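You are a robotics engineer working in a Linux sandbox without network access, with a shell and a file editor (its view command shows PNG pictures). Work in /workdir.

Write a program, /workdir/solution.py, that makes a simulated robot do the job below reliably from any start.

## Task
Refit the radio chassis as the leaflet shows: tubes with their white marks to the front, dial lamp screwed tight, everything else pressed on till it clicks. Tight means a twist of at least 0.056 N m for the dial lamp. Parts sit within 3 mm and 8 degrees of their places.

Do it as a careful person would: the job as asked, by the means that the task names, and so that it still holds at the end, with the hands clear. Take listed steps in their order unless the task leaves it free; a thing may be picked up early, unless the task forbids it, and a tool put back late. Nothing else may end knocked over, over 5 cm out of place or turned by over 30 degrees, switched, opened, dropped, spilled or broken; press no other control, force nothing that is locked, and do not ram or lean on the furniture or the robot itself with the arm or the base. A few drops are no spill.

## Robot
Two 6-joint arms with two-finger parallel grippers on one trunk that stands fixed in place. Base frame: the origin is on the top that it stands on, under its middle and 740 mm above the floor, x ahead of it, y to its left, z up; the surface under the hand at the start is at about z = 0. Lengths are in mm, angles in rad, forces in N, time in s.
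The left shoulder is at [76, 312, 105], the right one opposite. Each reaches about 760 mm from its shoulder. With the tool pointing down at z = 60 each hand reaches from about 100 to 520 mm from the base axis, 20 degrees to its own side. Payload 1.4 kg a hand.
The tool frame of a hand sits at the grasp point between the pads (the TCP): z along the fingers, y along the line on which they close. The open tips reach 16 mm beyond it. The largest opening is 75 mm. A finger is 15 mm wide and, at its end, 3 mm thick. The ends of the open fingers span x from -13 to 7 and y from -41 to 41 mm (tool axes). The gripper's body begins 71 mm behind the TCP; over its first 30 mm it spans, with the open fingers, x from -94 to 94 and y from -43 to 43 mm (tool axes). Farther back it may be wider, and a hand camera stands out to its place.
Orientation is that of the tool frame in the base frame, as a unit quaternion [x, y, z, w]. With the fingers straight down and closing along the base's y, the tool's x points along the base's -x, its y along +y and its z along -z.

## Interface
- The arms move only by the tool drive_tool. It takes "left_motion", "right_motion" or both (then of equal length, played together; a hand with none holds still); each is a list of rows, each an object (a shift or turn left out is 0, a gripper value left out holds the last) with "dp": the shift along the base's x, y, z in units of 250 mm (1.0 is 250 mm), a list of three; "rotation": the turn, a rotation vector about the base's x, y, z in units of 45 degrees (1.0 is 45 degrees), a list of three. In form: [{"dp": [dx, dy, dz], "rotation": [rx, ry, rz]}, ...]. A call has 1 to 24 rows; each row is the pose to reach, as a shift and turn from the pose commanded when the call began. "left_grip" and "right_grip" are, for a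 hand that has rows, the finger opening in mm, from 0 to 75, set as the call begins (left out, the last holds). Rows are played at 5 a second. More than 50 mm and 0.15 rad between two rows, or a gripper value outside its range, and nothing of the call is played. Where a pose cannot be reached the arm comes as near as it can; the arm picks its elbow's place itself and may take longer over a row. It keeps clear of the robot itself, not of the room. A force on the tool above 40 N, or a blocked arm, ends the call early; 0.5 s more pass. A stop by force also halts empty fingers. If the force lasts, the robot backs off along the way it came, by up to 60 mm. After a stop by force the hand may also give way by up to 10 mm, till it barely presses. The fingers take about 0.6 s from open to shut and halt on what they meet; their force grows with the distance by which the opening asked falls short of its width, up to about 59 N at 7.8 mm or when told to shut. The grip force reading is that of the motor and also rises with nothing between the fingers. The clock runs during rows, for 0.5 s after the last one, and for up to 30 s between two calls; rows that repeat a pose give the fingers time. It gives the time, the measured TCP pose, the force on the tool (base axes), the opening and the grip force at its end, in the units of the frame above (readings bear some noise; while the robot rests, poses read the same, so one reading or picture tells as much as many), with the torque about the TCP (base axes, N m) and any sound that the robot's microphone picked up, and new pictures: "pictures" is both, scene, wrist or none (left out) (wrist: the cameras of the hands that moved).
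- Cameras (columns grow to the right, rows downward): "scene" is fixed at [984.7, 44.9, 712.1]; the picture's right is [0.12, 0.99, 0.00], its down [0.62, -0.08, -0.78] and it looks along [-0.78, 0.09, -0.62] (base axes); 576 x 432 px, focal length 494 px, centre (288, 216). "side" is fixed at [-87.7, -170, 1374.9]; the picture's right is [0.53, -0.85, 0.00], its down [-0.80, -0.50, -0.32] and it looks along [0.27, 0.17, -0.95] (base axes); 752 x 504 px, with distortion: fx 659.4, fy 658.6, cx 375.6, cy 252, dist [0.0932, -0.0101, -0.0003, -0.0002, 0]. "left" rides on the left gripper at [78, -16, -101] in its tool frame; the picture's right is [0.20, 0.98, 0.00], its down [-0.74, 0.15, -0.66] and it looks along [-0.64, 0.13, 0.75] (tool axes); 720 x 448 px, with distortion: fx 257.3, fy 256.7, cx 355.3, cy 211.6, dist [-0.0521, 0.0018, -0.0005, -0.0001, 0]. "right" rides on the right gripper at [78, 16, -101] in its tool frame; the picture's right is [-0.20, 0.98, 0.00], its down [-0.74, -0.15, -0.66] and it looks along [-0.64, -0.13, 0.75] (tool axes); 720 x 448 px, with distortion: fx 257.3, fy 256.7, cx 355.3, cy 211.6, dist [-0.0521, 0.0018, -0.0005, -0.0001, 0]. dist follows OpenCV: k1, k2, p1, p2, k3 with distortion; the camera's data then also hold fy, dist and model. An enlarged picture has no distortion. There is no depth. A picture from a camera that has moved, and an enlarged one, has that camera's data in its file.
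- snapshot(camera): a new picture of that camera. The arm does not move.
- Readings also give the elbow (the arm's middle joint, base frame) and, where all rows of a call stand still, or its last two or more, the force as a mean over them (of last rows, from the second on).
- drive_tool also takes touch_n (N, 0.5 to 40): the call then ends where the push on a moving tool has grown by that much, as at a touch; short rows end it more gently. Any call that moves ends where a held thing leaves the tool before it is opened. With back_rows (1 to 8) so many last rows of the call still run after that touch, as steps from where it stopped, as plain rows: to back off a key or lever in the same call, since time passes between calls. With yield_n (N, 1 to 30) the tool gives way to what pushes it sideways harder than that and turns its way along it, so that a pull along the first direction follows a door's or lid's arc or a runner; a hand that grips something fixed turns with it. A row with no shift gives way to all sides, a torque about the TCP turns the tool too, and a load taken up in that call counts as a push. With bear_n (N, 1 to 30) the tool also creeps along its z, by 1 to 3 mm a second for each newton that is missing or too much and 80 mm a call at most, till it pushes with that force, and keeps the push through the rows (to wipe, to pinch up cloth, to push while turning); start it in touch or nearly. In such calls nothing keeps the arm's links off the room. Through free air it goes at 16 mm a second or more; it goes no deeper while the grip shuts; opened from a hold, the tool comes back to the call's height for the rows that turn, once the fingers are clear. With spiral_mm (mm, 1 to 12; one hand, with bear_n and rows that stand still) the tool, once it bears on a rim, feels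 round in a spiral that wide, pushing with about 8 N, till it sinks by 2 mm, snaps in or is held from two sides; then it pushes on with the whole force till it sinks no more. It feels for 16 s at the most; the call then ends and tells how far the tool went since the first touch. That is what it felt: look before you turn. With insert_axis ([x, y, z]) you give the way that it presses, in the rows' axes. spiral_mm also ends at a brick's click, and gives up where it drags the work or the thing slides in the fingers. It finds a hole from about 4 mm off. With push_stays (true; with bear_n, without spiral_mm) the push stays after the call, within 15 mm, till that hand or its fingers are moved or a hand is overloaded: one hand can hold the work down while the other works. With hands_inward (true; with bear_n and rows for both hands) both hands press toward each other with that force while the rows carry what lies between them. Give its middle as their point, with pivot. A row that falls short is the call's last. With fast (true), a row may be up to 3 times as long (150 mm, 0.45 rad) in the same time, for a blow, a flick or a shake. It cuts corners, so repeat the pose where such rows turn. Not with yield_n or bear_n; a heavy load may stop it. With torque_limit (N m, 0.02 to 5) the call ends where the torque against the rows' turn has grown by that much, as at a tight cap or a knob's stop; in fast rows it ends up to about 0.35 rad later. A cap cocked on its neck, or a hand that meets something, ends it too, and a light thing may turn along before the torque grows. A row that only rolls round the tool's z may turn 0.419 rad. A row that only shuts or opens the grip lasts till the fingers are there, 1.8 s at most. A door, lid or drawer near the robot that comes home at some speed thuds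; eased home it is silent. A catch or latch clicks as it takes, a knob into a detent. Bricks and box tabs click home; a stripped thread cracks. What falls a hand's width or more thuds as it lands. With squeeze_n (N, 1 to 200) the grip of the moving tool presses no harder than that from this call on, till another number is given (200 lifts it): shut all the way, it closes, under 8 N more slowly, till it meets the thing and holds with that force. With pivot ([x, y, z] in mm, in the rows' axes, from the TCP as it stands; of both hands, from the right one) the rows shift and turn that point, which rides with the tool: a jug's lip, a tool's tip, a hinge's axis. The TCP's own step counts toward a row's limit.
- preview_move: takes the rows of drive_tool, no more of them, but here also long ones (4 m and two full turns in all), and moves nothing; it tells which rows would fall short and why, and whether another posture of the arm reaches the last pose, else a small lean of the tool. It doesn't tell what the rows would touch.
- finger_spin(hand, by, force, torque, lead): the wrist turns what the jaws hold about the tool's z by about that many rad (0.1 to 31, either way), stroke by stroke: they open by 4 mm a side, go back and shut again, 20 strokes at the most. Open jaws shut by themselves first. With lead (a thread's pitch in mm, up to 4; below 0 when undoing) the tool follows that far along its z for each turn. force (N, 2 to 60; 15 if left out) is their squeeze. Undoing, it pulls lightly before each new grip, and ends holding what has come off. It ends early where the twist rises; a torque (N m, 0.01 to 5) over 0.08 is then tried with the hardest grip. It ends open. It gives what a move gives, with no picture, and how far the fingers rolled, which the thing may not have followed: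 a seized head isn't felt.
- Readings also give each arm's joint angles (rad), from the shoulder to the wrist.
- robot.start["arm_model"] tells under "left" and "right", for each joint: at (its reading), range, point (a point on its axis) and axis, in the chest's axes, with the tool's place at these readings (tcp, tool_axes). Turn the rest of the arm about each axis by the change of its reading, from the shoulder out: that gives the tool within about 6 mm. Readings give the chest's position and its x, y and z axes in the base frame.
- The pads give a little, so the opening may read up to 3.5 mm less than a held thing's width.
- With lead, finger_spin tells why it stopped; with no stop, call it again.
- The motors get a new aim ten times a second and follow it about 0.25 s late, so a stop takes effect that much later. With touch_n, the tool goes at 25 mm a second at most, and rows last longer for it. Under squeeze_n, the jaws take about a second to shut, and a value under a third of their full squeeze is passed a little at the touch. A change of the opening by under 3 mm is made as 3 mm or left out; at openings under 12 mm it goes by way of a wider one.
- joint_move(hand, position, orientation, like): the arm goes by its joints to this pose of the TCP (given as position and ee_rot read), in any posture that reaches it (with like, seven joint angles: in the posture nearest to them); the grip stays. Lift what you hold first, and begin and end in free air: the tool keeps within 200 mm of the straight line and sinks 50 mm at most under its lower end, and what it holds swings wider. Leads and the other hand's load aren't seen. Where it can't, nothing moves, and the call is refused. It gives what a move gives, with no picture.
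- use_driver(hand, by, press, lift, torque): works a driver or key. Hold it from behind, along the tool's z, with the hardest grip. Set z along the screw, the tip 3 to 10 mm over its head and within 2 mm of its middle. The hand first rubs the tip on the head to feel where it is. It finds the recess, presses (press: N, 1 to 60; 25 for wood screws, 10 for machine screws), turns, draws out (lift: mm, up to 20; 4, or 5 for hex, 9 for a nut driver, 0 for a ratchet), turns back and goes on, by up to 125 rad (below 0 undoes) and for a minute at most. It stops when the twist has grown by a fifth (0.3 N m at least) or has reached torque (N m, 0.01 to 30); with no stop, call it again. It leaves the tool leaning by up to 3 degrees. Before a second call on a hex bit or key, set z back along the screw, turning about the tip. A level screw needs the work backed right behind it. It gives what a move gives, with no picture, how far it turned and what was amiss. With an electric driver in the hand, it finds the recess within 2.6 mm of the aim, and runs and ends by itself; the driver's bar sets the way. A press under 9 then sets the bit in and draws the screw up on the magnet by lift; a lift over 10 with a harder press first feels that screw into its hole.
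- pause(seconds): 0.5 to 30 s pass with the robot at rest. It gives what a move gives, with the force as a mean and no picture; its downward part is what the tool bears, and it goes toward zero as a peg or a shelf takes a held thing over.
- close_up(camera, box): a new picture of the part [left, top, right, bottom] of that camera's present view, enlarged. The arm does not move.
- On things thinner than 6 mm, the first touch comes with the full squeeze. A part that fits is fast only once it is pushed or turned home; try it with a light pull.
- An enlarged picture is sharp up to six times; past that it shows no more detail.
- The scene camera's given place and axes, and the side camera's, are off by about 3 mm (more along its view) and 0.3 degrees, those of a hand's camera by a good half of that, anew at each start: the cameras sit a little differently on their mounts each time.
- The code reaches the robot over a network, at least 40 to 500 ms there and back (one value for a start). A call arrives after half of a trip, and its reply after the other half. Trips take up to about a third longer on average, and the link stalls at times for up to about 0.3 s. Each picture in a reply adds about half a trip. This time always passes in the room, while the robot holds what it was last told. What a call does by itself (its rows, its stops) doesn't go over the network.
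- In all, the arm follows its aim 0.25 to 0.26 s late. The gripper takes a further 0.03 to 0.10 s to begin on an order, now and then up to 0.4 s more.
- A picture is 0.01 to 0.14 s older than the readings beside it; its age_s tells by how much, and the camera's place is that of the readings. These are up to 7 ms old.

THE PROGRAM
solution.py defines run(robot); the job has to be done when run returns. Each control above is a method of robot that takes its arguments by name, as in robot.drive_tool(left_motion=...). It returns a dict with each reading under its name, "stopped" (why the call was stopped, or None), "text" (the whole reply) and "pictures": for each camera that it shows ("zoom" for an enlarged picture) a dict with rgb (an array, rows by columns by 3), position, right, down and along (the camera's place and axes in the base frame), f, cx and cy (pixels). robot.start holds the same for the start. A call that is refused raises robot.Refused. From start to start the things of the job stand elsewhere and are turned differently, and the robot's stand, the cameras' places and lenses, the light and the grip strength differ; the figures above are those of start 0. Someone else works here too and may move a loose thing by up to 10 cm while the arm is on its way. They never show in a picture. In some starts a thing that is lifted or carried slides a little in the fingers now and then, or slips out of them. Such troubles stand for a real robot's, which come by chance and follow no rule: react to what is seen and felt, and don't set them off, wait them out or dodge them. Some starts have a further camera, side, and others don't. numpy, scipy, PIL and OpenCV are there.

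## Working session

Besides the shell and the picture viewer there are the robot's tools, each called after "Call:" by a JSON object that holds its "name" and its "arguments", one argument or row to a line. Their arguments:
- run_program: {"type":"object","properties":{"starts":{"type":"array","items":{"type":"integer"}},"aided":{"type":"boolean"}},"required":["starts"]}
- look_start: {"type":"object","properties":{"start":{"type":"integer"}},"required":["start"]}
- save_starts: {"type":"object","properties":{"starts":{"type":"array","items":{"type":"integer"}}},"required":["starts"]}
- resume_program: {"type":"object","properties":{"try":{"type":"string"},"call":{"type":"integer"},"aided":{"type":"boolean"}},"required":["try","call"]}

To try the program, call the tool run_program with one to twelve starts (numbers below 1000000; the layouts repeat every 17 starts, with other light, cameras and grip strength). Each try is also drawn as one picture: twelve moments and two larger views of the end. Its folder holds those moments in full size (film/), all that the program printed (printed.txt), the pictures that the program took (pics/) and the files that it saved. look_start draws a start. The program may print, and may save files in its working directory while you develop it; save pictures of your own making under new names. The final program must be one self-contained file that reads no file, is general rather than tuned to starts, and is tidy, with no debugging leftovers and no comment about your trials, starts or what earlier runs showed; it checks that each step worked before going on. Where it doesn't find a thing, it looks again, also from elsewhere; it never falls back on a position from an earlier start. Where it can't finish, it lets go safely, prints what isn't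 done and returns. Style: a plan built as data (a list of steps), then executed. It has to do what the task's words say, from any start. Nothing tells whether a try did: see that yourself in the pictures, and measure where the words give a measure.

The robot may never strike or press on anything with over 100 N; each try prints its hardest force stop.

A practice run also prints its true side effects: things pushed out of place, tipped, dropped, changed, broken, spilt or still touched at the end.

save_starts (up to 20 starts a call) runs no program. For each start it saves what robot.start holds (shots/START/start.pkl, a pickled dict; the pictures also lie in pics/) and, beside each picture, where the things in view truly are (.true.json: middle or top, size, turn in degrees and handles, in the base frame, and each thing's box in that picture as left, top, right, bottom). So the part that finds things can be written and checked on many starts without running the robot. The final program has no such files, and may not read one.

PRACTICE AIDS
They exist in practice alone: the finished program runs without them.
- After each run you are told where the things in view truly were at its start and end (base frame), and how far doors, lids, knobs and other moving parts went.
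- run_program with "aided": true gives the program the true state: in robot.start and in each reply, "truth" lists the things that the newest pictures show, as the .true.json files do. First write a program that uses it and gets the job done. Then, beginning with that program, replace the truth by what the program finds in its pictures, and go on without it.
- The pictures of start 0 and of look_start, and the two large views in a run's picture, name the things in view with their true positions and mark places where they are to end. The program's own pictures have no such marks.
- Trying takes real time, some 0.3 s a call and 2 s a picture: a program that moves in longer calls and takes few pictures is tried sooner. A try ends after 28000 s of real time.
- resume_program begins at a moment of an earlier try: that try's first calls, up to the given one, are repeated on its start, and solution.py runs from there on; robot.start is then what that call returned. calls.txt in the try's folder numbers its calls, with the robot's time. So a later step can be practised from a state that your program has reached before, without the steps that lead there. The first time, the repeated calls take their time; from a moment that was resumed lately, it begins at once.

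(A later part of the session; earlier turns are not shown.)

```bash
cd /workdir && cat t47.py; echo ------; cat t100.py; echo ------; cat t99.py; ls -la *.txt; echo -----; cat dev4.py
```

```text
"scores of all candidates, true or false"
from dev4 import *
from dev3 import survey_world
import sys
def data(run):
    if run.startswith('012'): V,w=survey_world(int(run.split('start')[1]))
    else:
        E=entries('runs/'+run); n=next(i for i,e in enumerate(E) if e['parts']); w=reworld(E[n]); w.parts=[]; V=[review(e) for e in E[:n]]
    return V,w
if __name__=='__main__':
  for run in sys.argv[1:]:
    V,w=data(run); T=layout_truth(int(run.split('start')[1])%17); ch=next(t for t in T if 'chassis' in t['name'])
    off=np.r_[np.array(ch['centre'][:2])-origin(w.chassis.pose)[:2],0]; s=Search(w,V); out=[]
    old=Search.around
    def around(self,kind,cells):
        sc,p=old(self,kind,cells); rec(sc,p,'t'); return sc,p
    def rec(sc,p,tag):
        if not sc: return
        t=min((t for t in T if p.kind in t['name']),key=lambda t:norm(np.array(t['centre'])-off-p.middle)); d=norm(np.array(t['centre'])-off-p.middle)
        l=lean(p.pose)/DEG; bad=d>7 or min(abs(l-t['tilt']),abs(180-l-t['tilt']) if t['tilt']>45 else 999)>20
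        out.append('%s%s %.2f%s'%(p.kind[:3],'R'*(tag=='r'),sc,'!(d%.0f l%.0f/%d)'%(d,l,t['tilt']) if bad else ''))
    Search.around=around; oldr=Search.in_racks
    def racks(self,k):
        r=oldr(self,k); [rec(*x,'r') for x in r]; return r
    Search.in_racks=racks
    miss={k:s.find(k) for k in KINDS}
    Search.around=old; Search.in_racks=oldr
    print(run[-7:],' '.join(out),'MISS',{k:v for k,v in miss.items() if v},flush=True)
------
import re,sys,collections
T=collections.defaultdict(list); F=collections.defaultdict(list)
for f in sys.argv[1:]:
  for l in open(f):
    run=l.split()[0]
    for m in re.finditer(r'([a-z]{3}R?) (\d\.\d\d)(!\(.*?\))?',l):
        (F if m[3] else T)[m[1]].append((float(m[2]),run[-4:],m[3] or ''))
for k in sorted(set(T)|set(F)): print(k,'n',len(T[k]),'true',[x[:2] for x in sorted(T[k])[:7]],'\n    false',['%s %s%s'%x for x in sorted(F[k])[::-1][:7]])
------
"collect the close looks at lying parts"
from dev4 import *
import glob,re
out=[]
for run in sorted(sum((glob.glob('runs/%s_*'%b) for b in('021','022','025','026','028','029')),[])):
    try: E=entries(run)
    except Exception: continue
    for l in open(run+'/log.txt'):
        m=re.match(r' *(\d+) +\d+ +again True.*? (cover|shield|lamp)@\[(.*?)\] lean (\d+).*T\[(.*?)\] z\d+ tilt (\d+)',l)
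        if not m or not 60<int(m[4])<120 or np.abs(np.array(m[5].split(),float)).max()>6: continue
        n=int(m[1]); i=max(k for k,e in enumerate(E) if e['n']<=n)
        if i+1>=len(E): continue
        mid=np.array(m[3].split(),float); nx=E[i+1]
        c=[k for k,(kind,p) in enumerate(nx['parts']) if kind==m[2] and norm(Part(kind,p).middle-mid)<2]
        if c: out.append(dict(run=run[5:],n=n,views=[{k:v for k,v in e.items() if k!='truth'} for e in E[i-1:i+1]],world={k:nx[k] for k in('board','chassis','leaflet','parts')},i=c[0],tilt=int(m[6])))
print(len(out)); pickle.dump(out,open('lying.pkl','wb'))
-rw-r--r-- 1 agent agent  187 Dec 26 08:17 a.txt
-rw-r--r-- 1 agent agent 1393 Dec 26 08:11 b.txt
-rw-r--r-- 1 agent agent 4607 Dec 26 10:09 sc_a.txt
-rw-r--r-- 1 agent agent 6793 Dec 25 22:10 t32.txt
-----
"logging wrapper around the real program"
from dev3 import entries,review,reworld,draw,crop,mont,start_no,describe,kind_of,truth_world,layout_truth,load_start,FakeRobot,flat_pose,mkworld
from core import *
import core,sys,os,time,pickle,traceback
cv2.setNumThreads(1)
np.set_printoptions(precision=1,suppress=True,linewidth=200)
G=type('G',(),{})(); G.n=0; G.log=[]; G.truth={}; G.f=None; G.t0=time.time(); G.on=False; G.limit=2300; G.crack=()
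class DevStop(BaseException): pass
def patch(cls,name):
    def deco(f):
        old=getattr(cls,name); setattr(cls,name,lambda *a,**k: f(old,*a,**k)); return f
    return deco
def dd(a,b):
    d=difference(a,b); return '%s %s'%(d[:3].round(1),(d[3:]/DEG).round(1))
def tr(part):
    T=[t for t in G.f.link.readings.get('truth',[]) if part.kind in t['name']]
    if not T: return 'T-'
    t=min(T,key=lambda t:norm(np.array(t['centre'])-part.middle))
    c=[x for x in G.f.link.readings['truth'] if 'chassis' in x['name']]
    if c: G.chassis=np.array(c[0]['centre'][:2])
    off=np.r_[getattr(G,'chassis',origin(G.f.world.chassis.pose)[:2])-origin(G.f.world.chassis.pose)[:2],0]
    return 'T%s z%.0f tilt %s yaw %s'%((np.array(t['centre'])-off-part.middle).round(),t['centre'][2],t['tilt'],t['yaw']+90)
def P(*a): print('%4d %4.0f'%(G.n,G.f.link.readings['clock'] if G.f else 0),*a)
def ps(p): return '%s@%s lean %.0f'%(p.kind,p.middle.round(),lean(p.pose)/DEG)
def install():
    @patch(Fitter,'__init__')
    def _(old,s,robot): old(s,robot); G.f=s
    @patch(Link,'call')
    def _(old,s,control,**k):
        if s.readings['clock']>G.limit: raise DevStop('dev time limit')
        r=old(s,control,**k); G.n+=1
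        extra=[l for l in r['text'].split('\n') if l.strip() and not any(l.startswith(p) for p in('left_','right_','chest','clock','taken','3.0','left joints','right joints','stops so far'))]
        if extra: P('   [%s]'%control,' | '.join(extra)[:400])
        G.log.append(dict(n=G.n,control=control,args=k,state={x:v for x,v in r.items() if x not in('pictures','arm_model','text')}))
        return r
    oldsucc=core.succeeds
    def succ(fitter,step):
        def action(*a):
            try: return step.action(*a)
            except Setback: raise
            except Exception: print('UNEXPECTED'); traceback.print_exc(file=sys.stdout); raise
        return oldsucc(fitter,step._replace(action=action))
    core.succeeds=succ
    @patch(Eyes,'place')
    def _(old,s,*a): G.fit=old(s,*a); return G.fit
    @patch(Eyes,'look')
    def _(old,s,arm):
        before=arm.tool; v=old(s,arm); w=s.world; v.n=G.n
        c=register([v],[w.chassis],[*w.bodies(),arm.robot],origin(v.pose),certainty(.3,.3,.3,.001,.001,.001),(1,.8))
        P('  look',arm.side[0],'q%.2f n%d ch q%.2f n%d'%(G.fit.quality,G.fit.count,c.quality,c.count),dd(before,arm.tool))
        pic=s.link.readings['pictures'][arm.side]
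        e=dict(n=G.n,side=arm.side,pic={**pic,'rgb':cv2.imencode('.png',pic['rgb'])[1]},pose=v.pose,tool=arm.tool,opening=arm.opening,parts=[(p.kind,p.pose.copy()) for p in w.parts],fitted=[p.fitted for p in w.parts],load=w.parts.index(arm.load) if arm.load else None,q=arm.q,aim=arm.aim,chassis=w.chassis.pose,board=w.board.pose,leaflet=w.leaflet.pose,truth=s.link.readings.get('truth'),quality=G.fit.quality)
        with open('views.pkl','ab') as f: pickle.dump(e,f)
        return v
    oldreg=core.register
    def reg(*a,**k): G.last=oldreg(*a,**k); return G.last
    core.register=reg
    @patch(Eyes,'refit')
    def _(old,s,part,*a):
        b=part.pose.copy(); r=old(s,part,*a); P('      fit',part.kind,'q%.2f n%d'%(G.last.quality,G.last.count),dd(b,part.pose),tr(part)); return r
    @patch(Eyes,'better_grasp')
    def _(old,s,arm,rival=None):
        g=arm.grasp; r=old(s,arm,rival)
        if r is not None: P('      SLID' if rival is not None else '      slid?',dd(inverse(g),inverse(r)),tr(arm.load))
        return r
    @patch(Eyes,'recalibrate')
    def _(old,s,views):
        b=s.world.board.pose; old(s,views); P('recal',dd(b,s.world.board.pose),'chassis in board',dd(np.eye(4),inverse(s.world.board.pose)@s.world.chassis.pose))
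    @patch(Search,'find')
    def _(old,s,kind):
        n=len(s.world.parts); t=time.process_time(); r=old(s,kind)
        for p in s.world.parts[n:]: P('  found',ps(p),tr(p),'%.0fs'%(time.process_time()-t))
        if r: P('  MISSING',kind,r,'%.0fs'%(time.process_time()-t))
        return r
    @patch(Search,'judge')
    def _(old,s,*a): r=old(s,*a); G.scores.append(round(float(r[0]),2)); return r
    G.scores=[]
    @patch(Search,'again')
    def _(old,s,part):
        b=part.pose; G.scores=[]; r=old(s,part); P('  again',r,G.scores,ps(part),'turned %.0f'%(np.arccos(min(1,b[:3,2]@part.pose[:3,2]))/DEG),tr(part)); return r
    @patch(Search,'confirms')
    def _(old,s,part):
        r=old(s,part)
        if not r or (G.last.count>=30 and G.last.quality<.5): P('  confirms',r,'q%.2f n%d'%(G.last.quality,G.last.count),ps(part),tr(part))
        return r
    oldmark=core.read_mark
    def mark(v,p,b): a,s=oldmark(v,p,b); P('  mark %.1f sure %.2f'%(wrap(heading(p.pose)+a)/DEG,s),tr(p)); return a,s
    core.read_mark=mark
    @patch(Fitter,'plan')
    def _(old,s,part,seat,due=True):
        t=time.process_time(); c=old(s,part,seat,due); P('  plan',ps(part),'insp' if part.inspected else '',describe(c,part) if c.goal is not None else 'RESCUE %s cost %.1f'%(c.arm and c.arm.side,c.cost),'%.1fs'%(time.process_time()-t)); return c
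    for name in('fit','tighten','survey','recover','withdraw','put_away','take','deliver','secure','doubt'):
        if hasattr(Fitter,name):
            def w(old,s,*a,name=name): P(name.upper(),*[x for x in a if isinstance(x,(str,tuple)) and not isinstance(x,Carry)],'real %.0f cpu %.0f'%(time.time()-G.t0,time.process_time())); return old(s,*a)
            patch(Fitter,name)(w)
    @patch(Fitter,'hover')
    def _(old,s,arm,goal,h,tol): G.goal=goal; old(s,arm,goal,h,tol); P('    hover',h,dd(goal,arm.load.pose),'miss %.1f'%G.miss,tr(arm.load))
    @patch(Arm,'align')
    def _(old,s,*a): G.miss=old(s,*a); return G.miss
    oldre=core.replan_carry
    def re(arms,world,carry):
        c=oldre(arms,world,carry)
        if carry.goal is None or np.abs(c.goal-carry.goal).max()>1e-6: P('    replanned',origin(c.goal).round(),'lean %.0f'%(lean(c.goal)/DEG),c.final)
        return c
    core.replan_carry=re
    @patch(Arm,'press')
    def _(old,s,tool,force):
        r=old(s,tool,force); P('    press',force,dd(G.goal,s.load.pose),'F',s.read('ft_force'),'w',s.opening,tr(s.load)); return r
    @patch(Fitter,'stroke')
    def _(old,s,part,*a):
        G.stroke=(part,*a); r=old(s,part,*a); P('    stroke',' '.join('%.2f'%x for x in r),tr(part)); return r
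    @patch(Arm,'grip')
    def _(old,s,o,*a,**k):
        r=old(s,o,*a,**k); P('    grip',round(o),'->',s.opening,k.get('squeeze_n','')); return r
def dropping(robot):
    "dev scenario: a few fits, each with one drop"
    rg=np.random.default_rng(start_no()); f=Fitter(robot); todo=G.drops[start_no()]; G.pending=None
    @patch(Fitter,'has_slid')
    def _(old,s,arm):
        if G.pending and s.carry.final:
            mode,G.pending=G.pending,None
            if mode:
                a=rg.uniform(0,6.28); T=shift(mode*np.cos(a),mode*np.sin(a),15 if mode>1 else 0)@arm.tool
                try: s.arms.travel(arm,arm.solve(T)[0])
                except Setback: pass
            P('DROP',mode,ps(arm.load)); arm.grip(arm.opening+8,rows=5); arm.grip(0,rows=3)
            if arm.empty: raise Setback('dropped')
        return old(s,arm)
    core.succeeds(f,PLAN[0]); core.ATTEMPTS=4; res=[]
    for kind,i,mode in todo:
        G.pending=mode; ok=core.succeeds(f,Step('%s %s'%(kind,mode),Fitter.fit,(kind,PLACES[kind][i]))); res.append('%s/%s:%s'%(kind,mode,ok)); P('RESULT',res[-1])
        if not ok: core.succeeds(f,CLOSING[0])
    print(*res)
def dropping_at_lift(robot):
    "dev scenario: a few fits, each with one drop at the lift or early on the way"
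    rg=np.random.default_rng(start_no()); f=Fitter(robot); todo=G.drops[start_no()]; G.pending=None
    @patch(Arm,'rise')
    def _(old,arm,height):
        if G.pending and arm.load:
            (up,side),G.pending=G.pending,None
            old(arm,up)
            if side:
                a=rg.uniform(0,6.28); arm.line(shift(side*np.cos(a),side*np.sin(a),0)@arm.tool)
            P('DROP',up,side,ps(arm.load)); arm.grip(arm.opening+6,rows=5); arm.grip(0,rows=3)
            if arm.empty: raise Setback('dropped')
            return
        return old(arm,height)
    core.succeeds(f,PLAN[0]); core.ATTEMPTS=5; res=[]
    for kind,i,*mode in todo:
        G.pending=mode; ok=core.succeeds(f,Step('%s %s'%(kind,mode),Fitter.fit,(kind,PLACES[kind][i]))); res.append('%s/%s:%s'%(kind,mode,ok)); P('RESULT',res[-1])
        if not ok: core.succeeds(f,CLOSING[0])
    print(*res)
def logged(f=None):
    def run(robot):
        out=sys.stdout; sys.stdout=open('log.txt','w',buffering=1); install()
        try: (f or core.run)(robot)
        except (Exception,DevStop): traceback.print_exc(file=sys.stdout)
        finally:
            pickle.dump(G.log,open('log.pkl','wb')); print('real %.0f cpu %.0f'%(time.time()-G.t0,time.process_time())); sys.stdout=out
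            L=open('log.txt').read().split('\n'); print(sum('Setback in' in l for l in L),'setbacks |',L[-3][:150],'|',L[-2])
    return run
```

```bash
cd /workdir && cat src/10_geometry.py src/20_shapes.py; cat ed.py fn.sh
```

```text
# ---------------------------------------------------------------- geometry


def norm(v):
    return np.sqrt(np.einsum("...i,...i->...", v, v))


def unit(v):
    return v / np.maximum(norm(v), 1e-9)[..., None]


def stack(*columns):
    return np.stack(np.broadcast_arrays(*columns), -1).astype(float)


def shift(x=0, y=0, z=0):
    p = stack(x, y, z)
    pose = np.zeros(p.shape[:-1] + (4, 4)) + np.eye(4)
    pose[..., :3, 3] = p
    return pose


def turn(axis, angle):
    i, j = {"x": (1, 2), "y": (2, 0), "z": (0, 1)}[axis]
    pose = np.zeros(np.shape(angle) + (4, 4)) + np.eye(4)
    pose[..., i, i] = pose[..., j, j] = np.cos(angle)
    pose[..., j, i] = np.sin(angle)
    pose[..., i, j] = -np.sin(angle)
    return pose


def frame(origin, axes):
    pose = shift(*np.moveaxis(np.asarray(origin, float), -1, 0))
    pose[..., :3, :3] = axes
    return pose


def origin(pose):
    return pose[..., :3, 3]


def inverse(pose):
    back = np.swapaxes(pose[..., :3, :3], -1, -2)
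    return frame(-(back @ pose[..., :3, 3:])[..., 0], back)


def rotate(pose, vectors):
    return vectors @ np.swapaxes(pose[..., :3, :3], -1, -2)


def apply(pose, points):
    return rotate(pose, points) + (origin(pose)[..., None, :] if pose.ndim > 2 else origin(pose))


def motion(step, about):
    """The pose change given by a shift and a rotation vector about a point."""
    step = np.asarray(step, float)
    axes = Rotation.from_rotvec(step[..., 3:].reshape(-1, 3)).as_matrix()
    axes = axes.reshape(step.shape[:-1] + (3, 3))
    return frame(step[..., :3] + about - axes @ about, axes)


def difference(a, b):
    """The shift and the rotation vector that carry pose a to pose b."""
    change = b[..., :3, :3] @ np.swapaxes(a[..., :3, :3], -1, -2)
    turned = Rotation.from_matrix(change.reshape(-1, 3, 3)).as_rotvec()
    return np.concatenate([origin(b) - origin(a), turned.reshape(change.shape[:-1])], -1)


def blend(a, b, share):
    return motion(np.multiply.outer(share, difference(a, b)), origin(a)) @ a


def grid(*axes):
    return [values.ravel() for values in np.meshgrid(*axes, indexing="ij")]


def spread(low, high, step):
    """Evenly spaced values, the middles of equal pieces about one step long."""
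    count = max(1, int(round(abs(high - low) / step)))
    return low + (np.arange(count) + 0.5) * (high - low) / count


def wrap(angle):
    return (angle + np.pi) % (2 * np.pi) - np.pi


def heading(pose):
    return np.arctan2(pose[..., 1, 0], pose[..., 0, 0])


def lean(pose):
    return np.arccos(np.clip(pose[..., 2, 2], -1, 1))
# ---------------------------------------------------------------- shapes of things

FAR = 60.0  # distances are exact up to here
UP, DOWN, OUT = 90 * DEG, -90 * DEG, 0.0  # the ways that a face next to a ring may look
BEHIND = (180 * DEG, 180 * DEG)  # for a rounded ring, which shows only as the far side of the outline


class Shape:
    """The solid volume of a rigid thing and the edges that a camera sees of it."""

    def __init__(self):
        self.solids = []
        self.creases = np.zeros((0, 4, 3))  # point, tangent and the normals of both faces
        self.walls = np.zeros((0, 5))  # axis x, axis y, radius, height, slope
        self.low, self.high = np.full(3, np.inf), np.full(3, -np.inf)

    def _solid(self, low, high, distance):
        self.solids.append((np.array(low), np.array(high), distance))
        self.low, self.high = np.minimum(self.low, low), np.maximum(self.high, high)
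        self.corners = stack(*grid(*zip(self.low, self.high)))

    def _crease(self, *vectors):
        self.creases = np.vstack([self.creases, np.stack(np.broadcast_arrays(*vectors), 1)])

    def line(self, a, b, faces=((0, 0, 1), (0, 0, 1)), step=5):
        a, b = np.array(a, float), np.array(b, float)
        length = norm(b - a)
        if length > 8:
            along = unit(b - a)
            self._crease(a + np.outer(spread(2, length - 2, step), along), along, *faces)
        return self

    def rectangle(self, low, high, z, foot=False, step=5):
        corners = [(low[0], low[1], z), (high[0], low[1], z), (high[0], high[1], z), (low[0], high[1], z)]
        for i, side in enumerate([(0, -1, 0), (1, 0, 0), (0, 1, 0), (-1, 0, 0)]):
            self.line(corners[i], corners[(i + 1) % 4], (side, side if foot else (0, 0, 1)), step)
        return self

    def block(self, low, high, top=True, foot=False, step=5, slope=0):
        """A box whose front may slope back."""
        middle, half = np.add(low, high) / 2, np.subtract(high, low) / 2

        def distance(points):
            beyond = np.abs(points - middle) - half
            if slope:
                front = (points[:, 2] * slope + low[0] - points[:, 0]) / np.hypot(1, slope)
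                beyond[:, 0] = np.maximum(beyond[:, 0], front)
            return norm(np.maximum(beyond, 0)) + np.minimum(beyond.max(-1), 0)

        self._solid(low, high, distance)
        if top:
            self.rectangle(low, high, high[2], False, step)
        if foot:
            self.rectangle(low, high, low[2], True, step)
        return self

    def lathe(self, profile, rings=(), walls=(), at=(0, 0), step=3):
        """A body of revolution from (radius, height) corners, with its rings and its outline."""
        radii, heights = np.array(profile, float).T
        widest, bottom, top, cell = radii.max(), heights[0], heights[-1], 0.25
        r, z = np.arange(0, widest + FAR, cell), np.arange(bottom - FAR, top + FAR, cell)
        inside = r[:, None] <= np.interp(z, heights, radii, -1, -1)
        table = np.float32(ndimage.distance_transform_edt(~inside) - ndimage.distance_transform_edt(inside)) * cell

        def distance(points):
            i = np.hypot(points[:, 0] - at[0], points[:, 1] - at[1]) / cell + 0.5
            j = (points[:, 2] - z[0]) / cell + 0.5
            return table[i.astype(int).clip(0, len(r) - 1), j.astype(int).clip(0, len(z) - 1)]

        self._solid((at[0] - widest, at[1] - widest, bottom), (at[0] + widest, at[1] + widest, top), distance)
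        for radius, height, *faces in rings:
            a = spread(0, 2 * np.pi, min(step / radius, 0.6))
            c, s = np.cos(a), np.sin(a)
            self._crease(stack(at[0] + radius * c, at[1] + radius * s, height), stack(-s, c, 0),
                         *[stack(c * np.cos(face), s * np.cos(face), np.sin(face)) for face in faces])
        for (r0, z0), (r1, z1) in zip(profile, profile[1:]):
            if z1 > z0 and any(low <= z0 and z1 <= high for low, high in walls):
                t = spread(0, 1, step / np.hypot(r1 - r0, z1 - z0))
                wall = stack(*at, r0 + t * (r1 - r0), z0 + t * (z1 - z0), (r1 - r0) / (z1 - z0))
                self.walls = np.vstack([self.walls, wall])
        self.profile, self.belly = (radii, heights), np.average(z, weights=inside.sum(0) ** 3.0)
        return self

    def skin(self, step):
        """Points on the side of a body of revolution."""
        radii, heights = self.profile
        z, a = grid(np.linspace(0, heights[-1], 2 + int(heights[-1] / step)), spread(0, 2 * np.pi, step / radii.max()))
        r = np.interp(z, heights, radii)
        return stack(r * np.cos(a), r * np.sin(a), z)

    def distance(self, points, reach):
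        result = np.full(len(points), float(reach))
        lowest, highest = points.min(0), points.max(0)
        for low, high, distance in self.solids:
            if (lowest < high + reach).all() and (highest > low - reach).all():
                near = within(points, low - reach, high + reach)
                result[near] = np.minimum(result[near], distance(points[near]))
        return result

    def edges(self, eye, thin=1):
        """Edge points, their tangents and whether they face the eye (or each of many eyes)."""
        eye = eye[..., None, :]
        point, tangent, face_a, face_b = np.moveaxis(self.creases[::thin], 1, 0)
        sight = unit(eye - point)
        facing = [np.maximum((sight * face_a).sum(-1), (sight * face_b).sum(-1)) > 0.05]
        points, tangents = [point + 0 * sight], [tangent + 0 * sight]
        x, y, radius, z, slope = self.walls[::thin].T
        dx, dy = eye[..., 0] - x, eye[..., 1] - y
        grazing = (radius + slope * (eye[..., 2] - z)) / np.maximum(np.hypot(dx, dy), 1e-6)
        for sign in (1, -1):
            a = np.arctan2(dy, dx) + sign * np.arccos(grazing.clip(-1, 1))
            points.append(stack(x + radius * np.cos(a), y + radius * np.sin(a), z))
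            tangents.append(stack(slope * np.cos(a), slope * np.sin(a), 1))
            facing.append(np.abs(grazing) < 0.97)
        return np.concatenate(points, -2), np.concatenate(tangents, -2), np.concatenate(facing, -1)


class Body:
    """A shape at a pose."""

    def __init__(self, shape, pose):
        self.shape, self.pose = shape, pose


def within(points, low, high):
    """The indices of the points inside a box."""
    index = np.flatnonzero(points[:, 2] < high[2])
    for axis in (1, 0, 2):
        column = points[index, axis]
        index = index[(column > low[axis]) & (column < high[axis])]
    return index


def distance_to(bodies, points, reach=FAR):
    """How far the points are from the table and the nearest body, up to reach; negative inside."""
    flat = points.reshape(-1, 3)
    result = np.minimum(flat[:, 2], reach)
    for body in bodies:
        corners = apply(body.pose, body.shape.corners)
        near = within(flat, corners.min(0) - reach, corners.max(0) + reach)
        if len(near):
            result[near] = np.minimum(result[near], body.shape.distance(apply(inverse(body.pose), flat[near]), reach))
    return result.reshape(points.shape[:-1])
def edit(name,*pairs):
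    p='/workdir/src/'+name; s=open(p).read()
    for a,b in zip(pairs[::2],pairs[1::2]):
        assert s.count(a)==1,(name,a,s.count(a))
        s=s.replace(a,b)
    open(p,'w').write(s)
def redo(name,start,end,new):
    "replace from the text start up to (not including) the text end"
    p='/workdir/src/'+name; s=open(p).read(); assert s.count(start)==1,(start,s.count(start))
    i=s.index(start); j=s.index(end,i+1) if end else len(s)
    open(p,'w').write(s[:i]+new+s[j:])
f () 
{ 
    grep -vE "^ *[0-9]+ +[0-9]+ +(look)" runs/${B:-025}_start$1/log.txt | awk -v a=$2 -v b=$3 '/^ *[0-9]+ +[0-9]+ /{n=$1} n>=a && n<=b' | grep -vE "${4:-zzzz}" | cut -c1-${5:-170}
}
```

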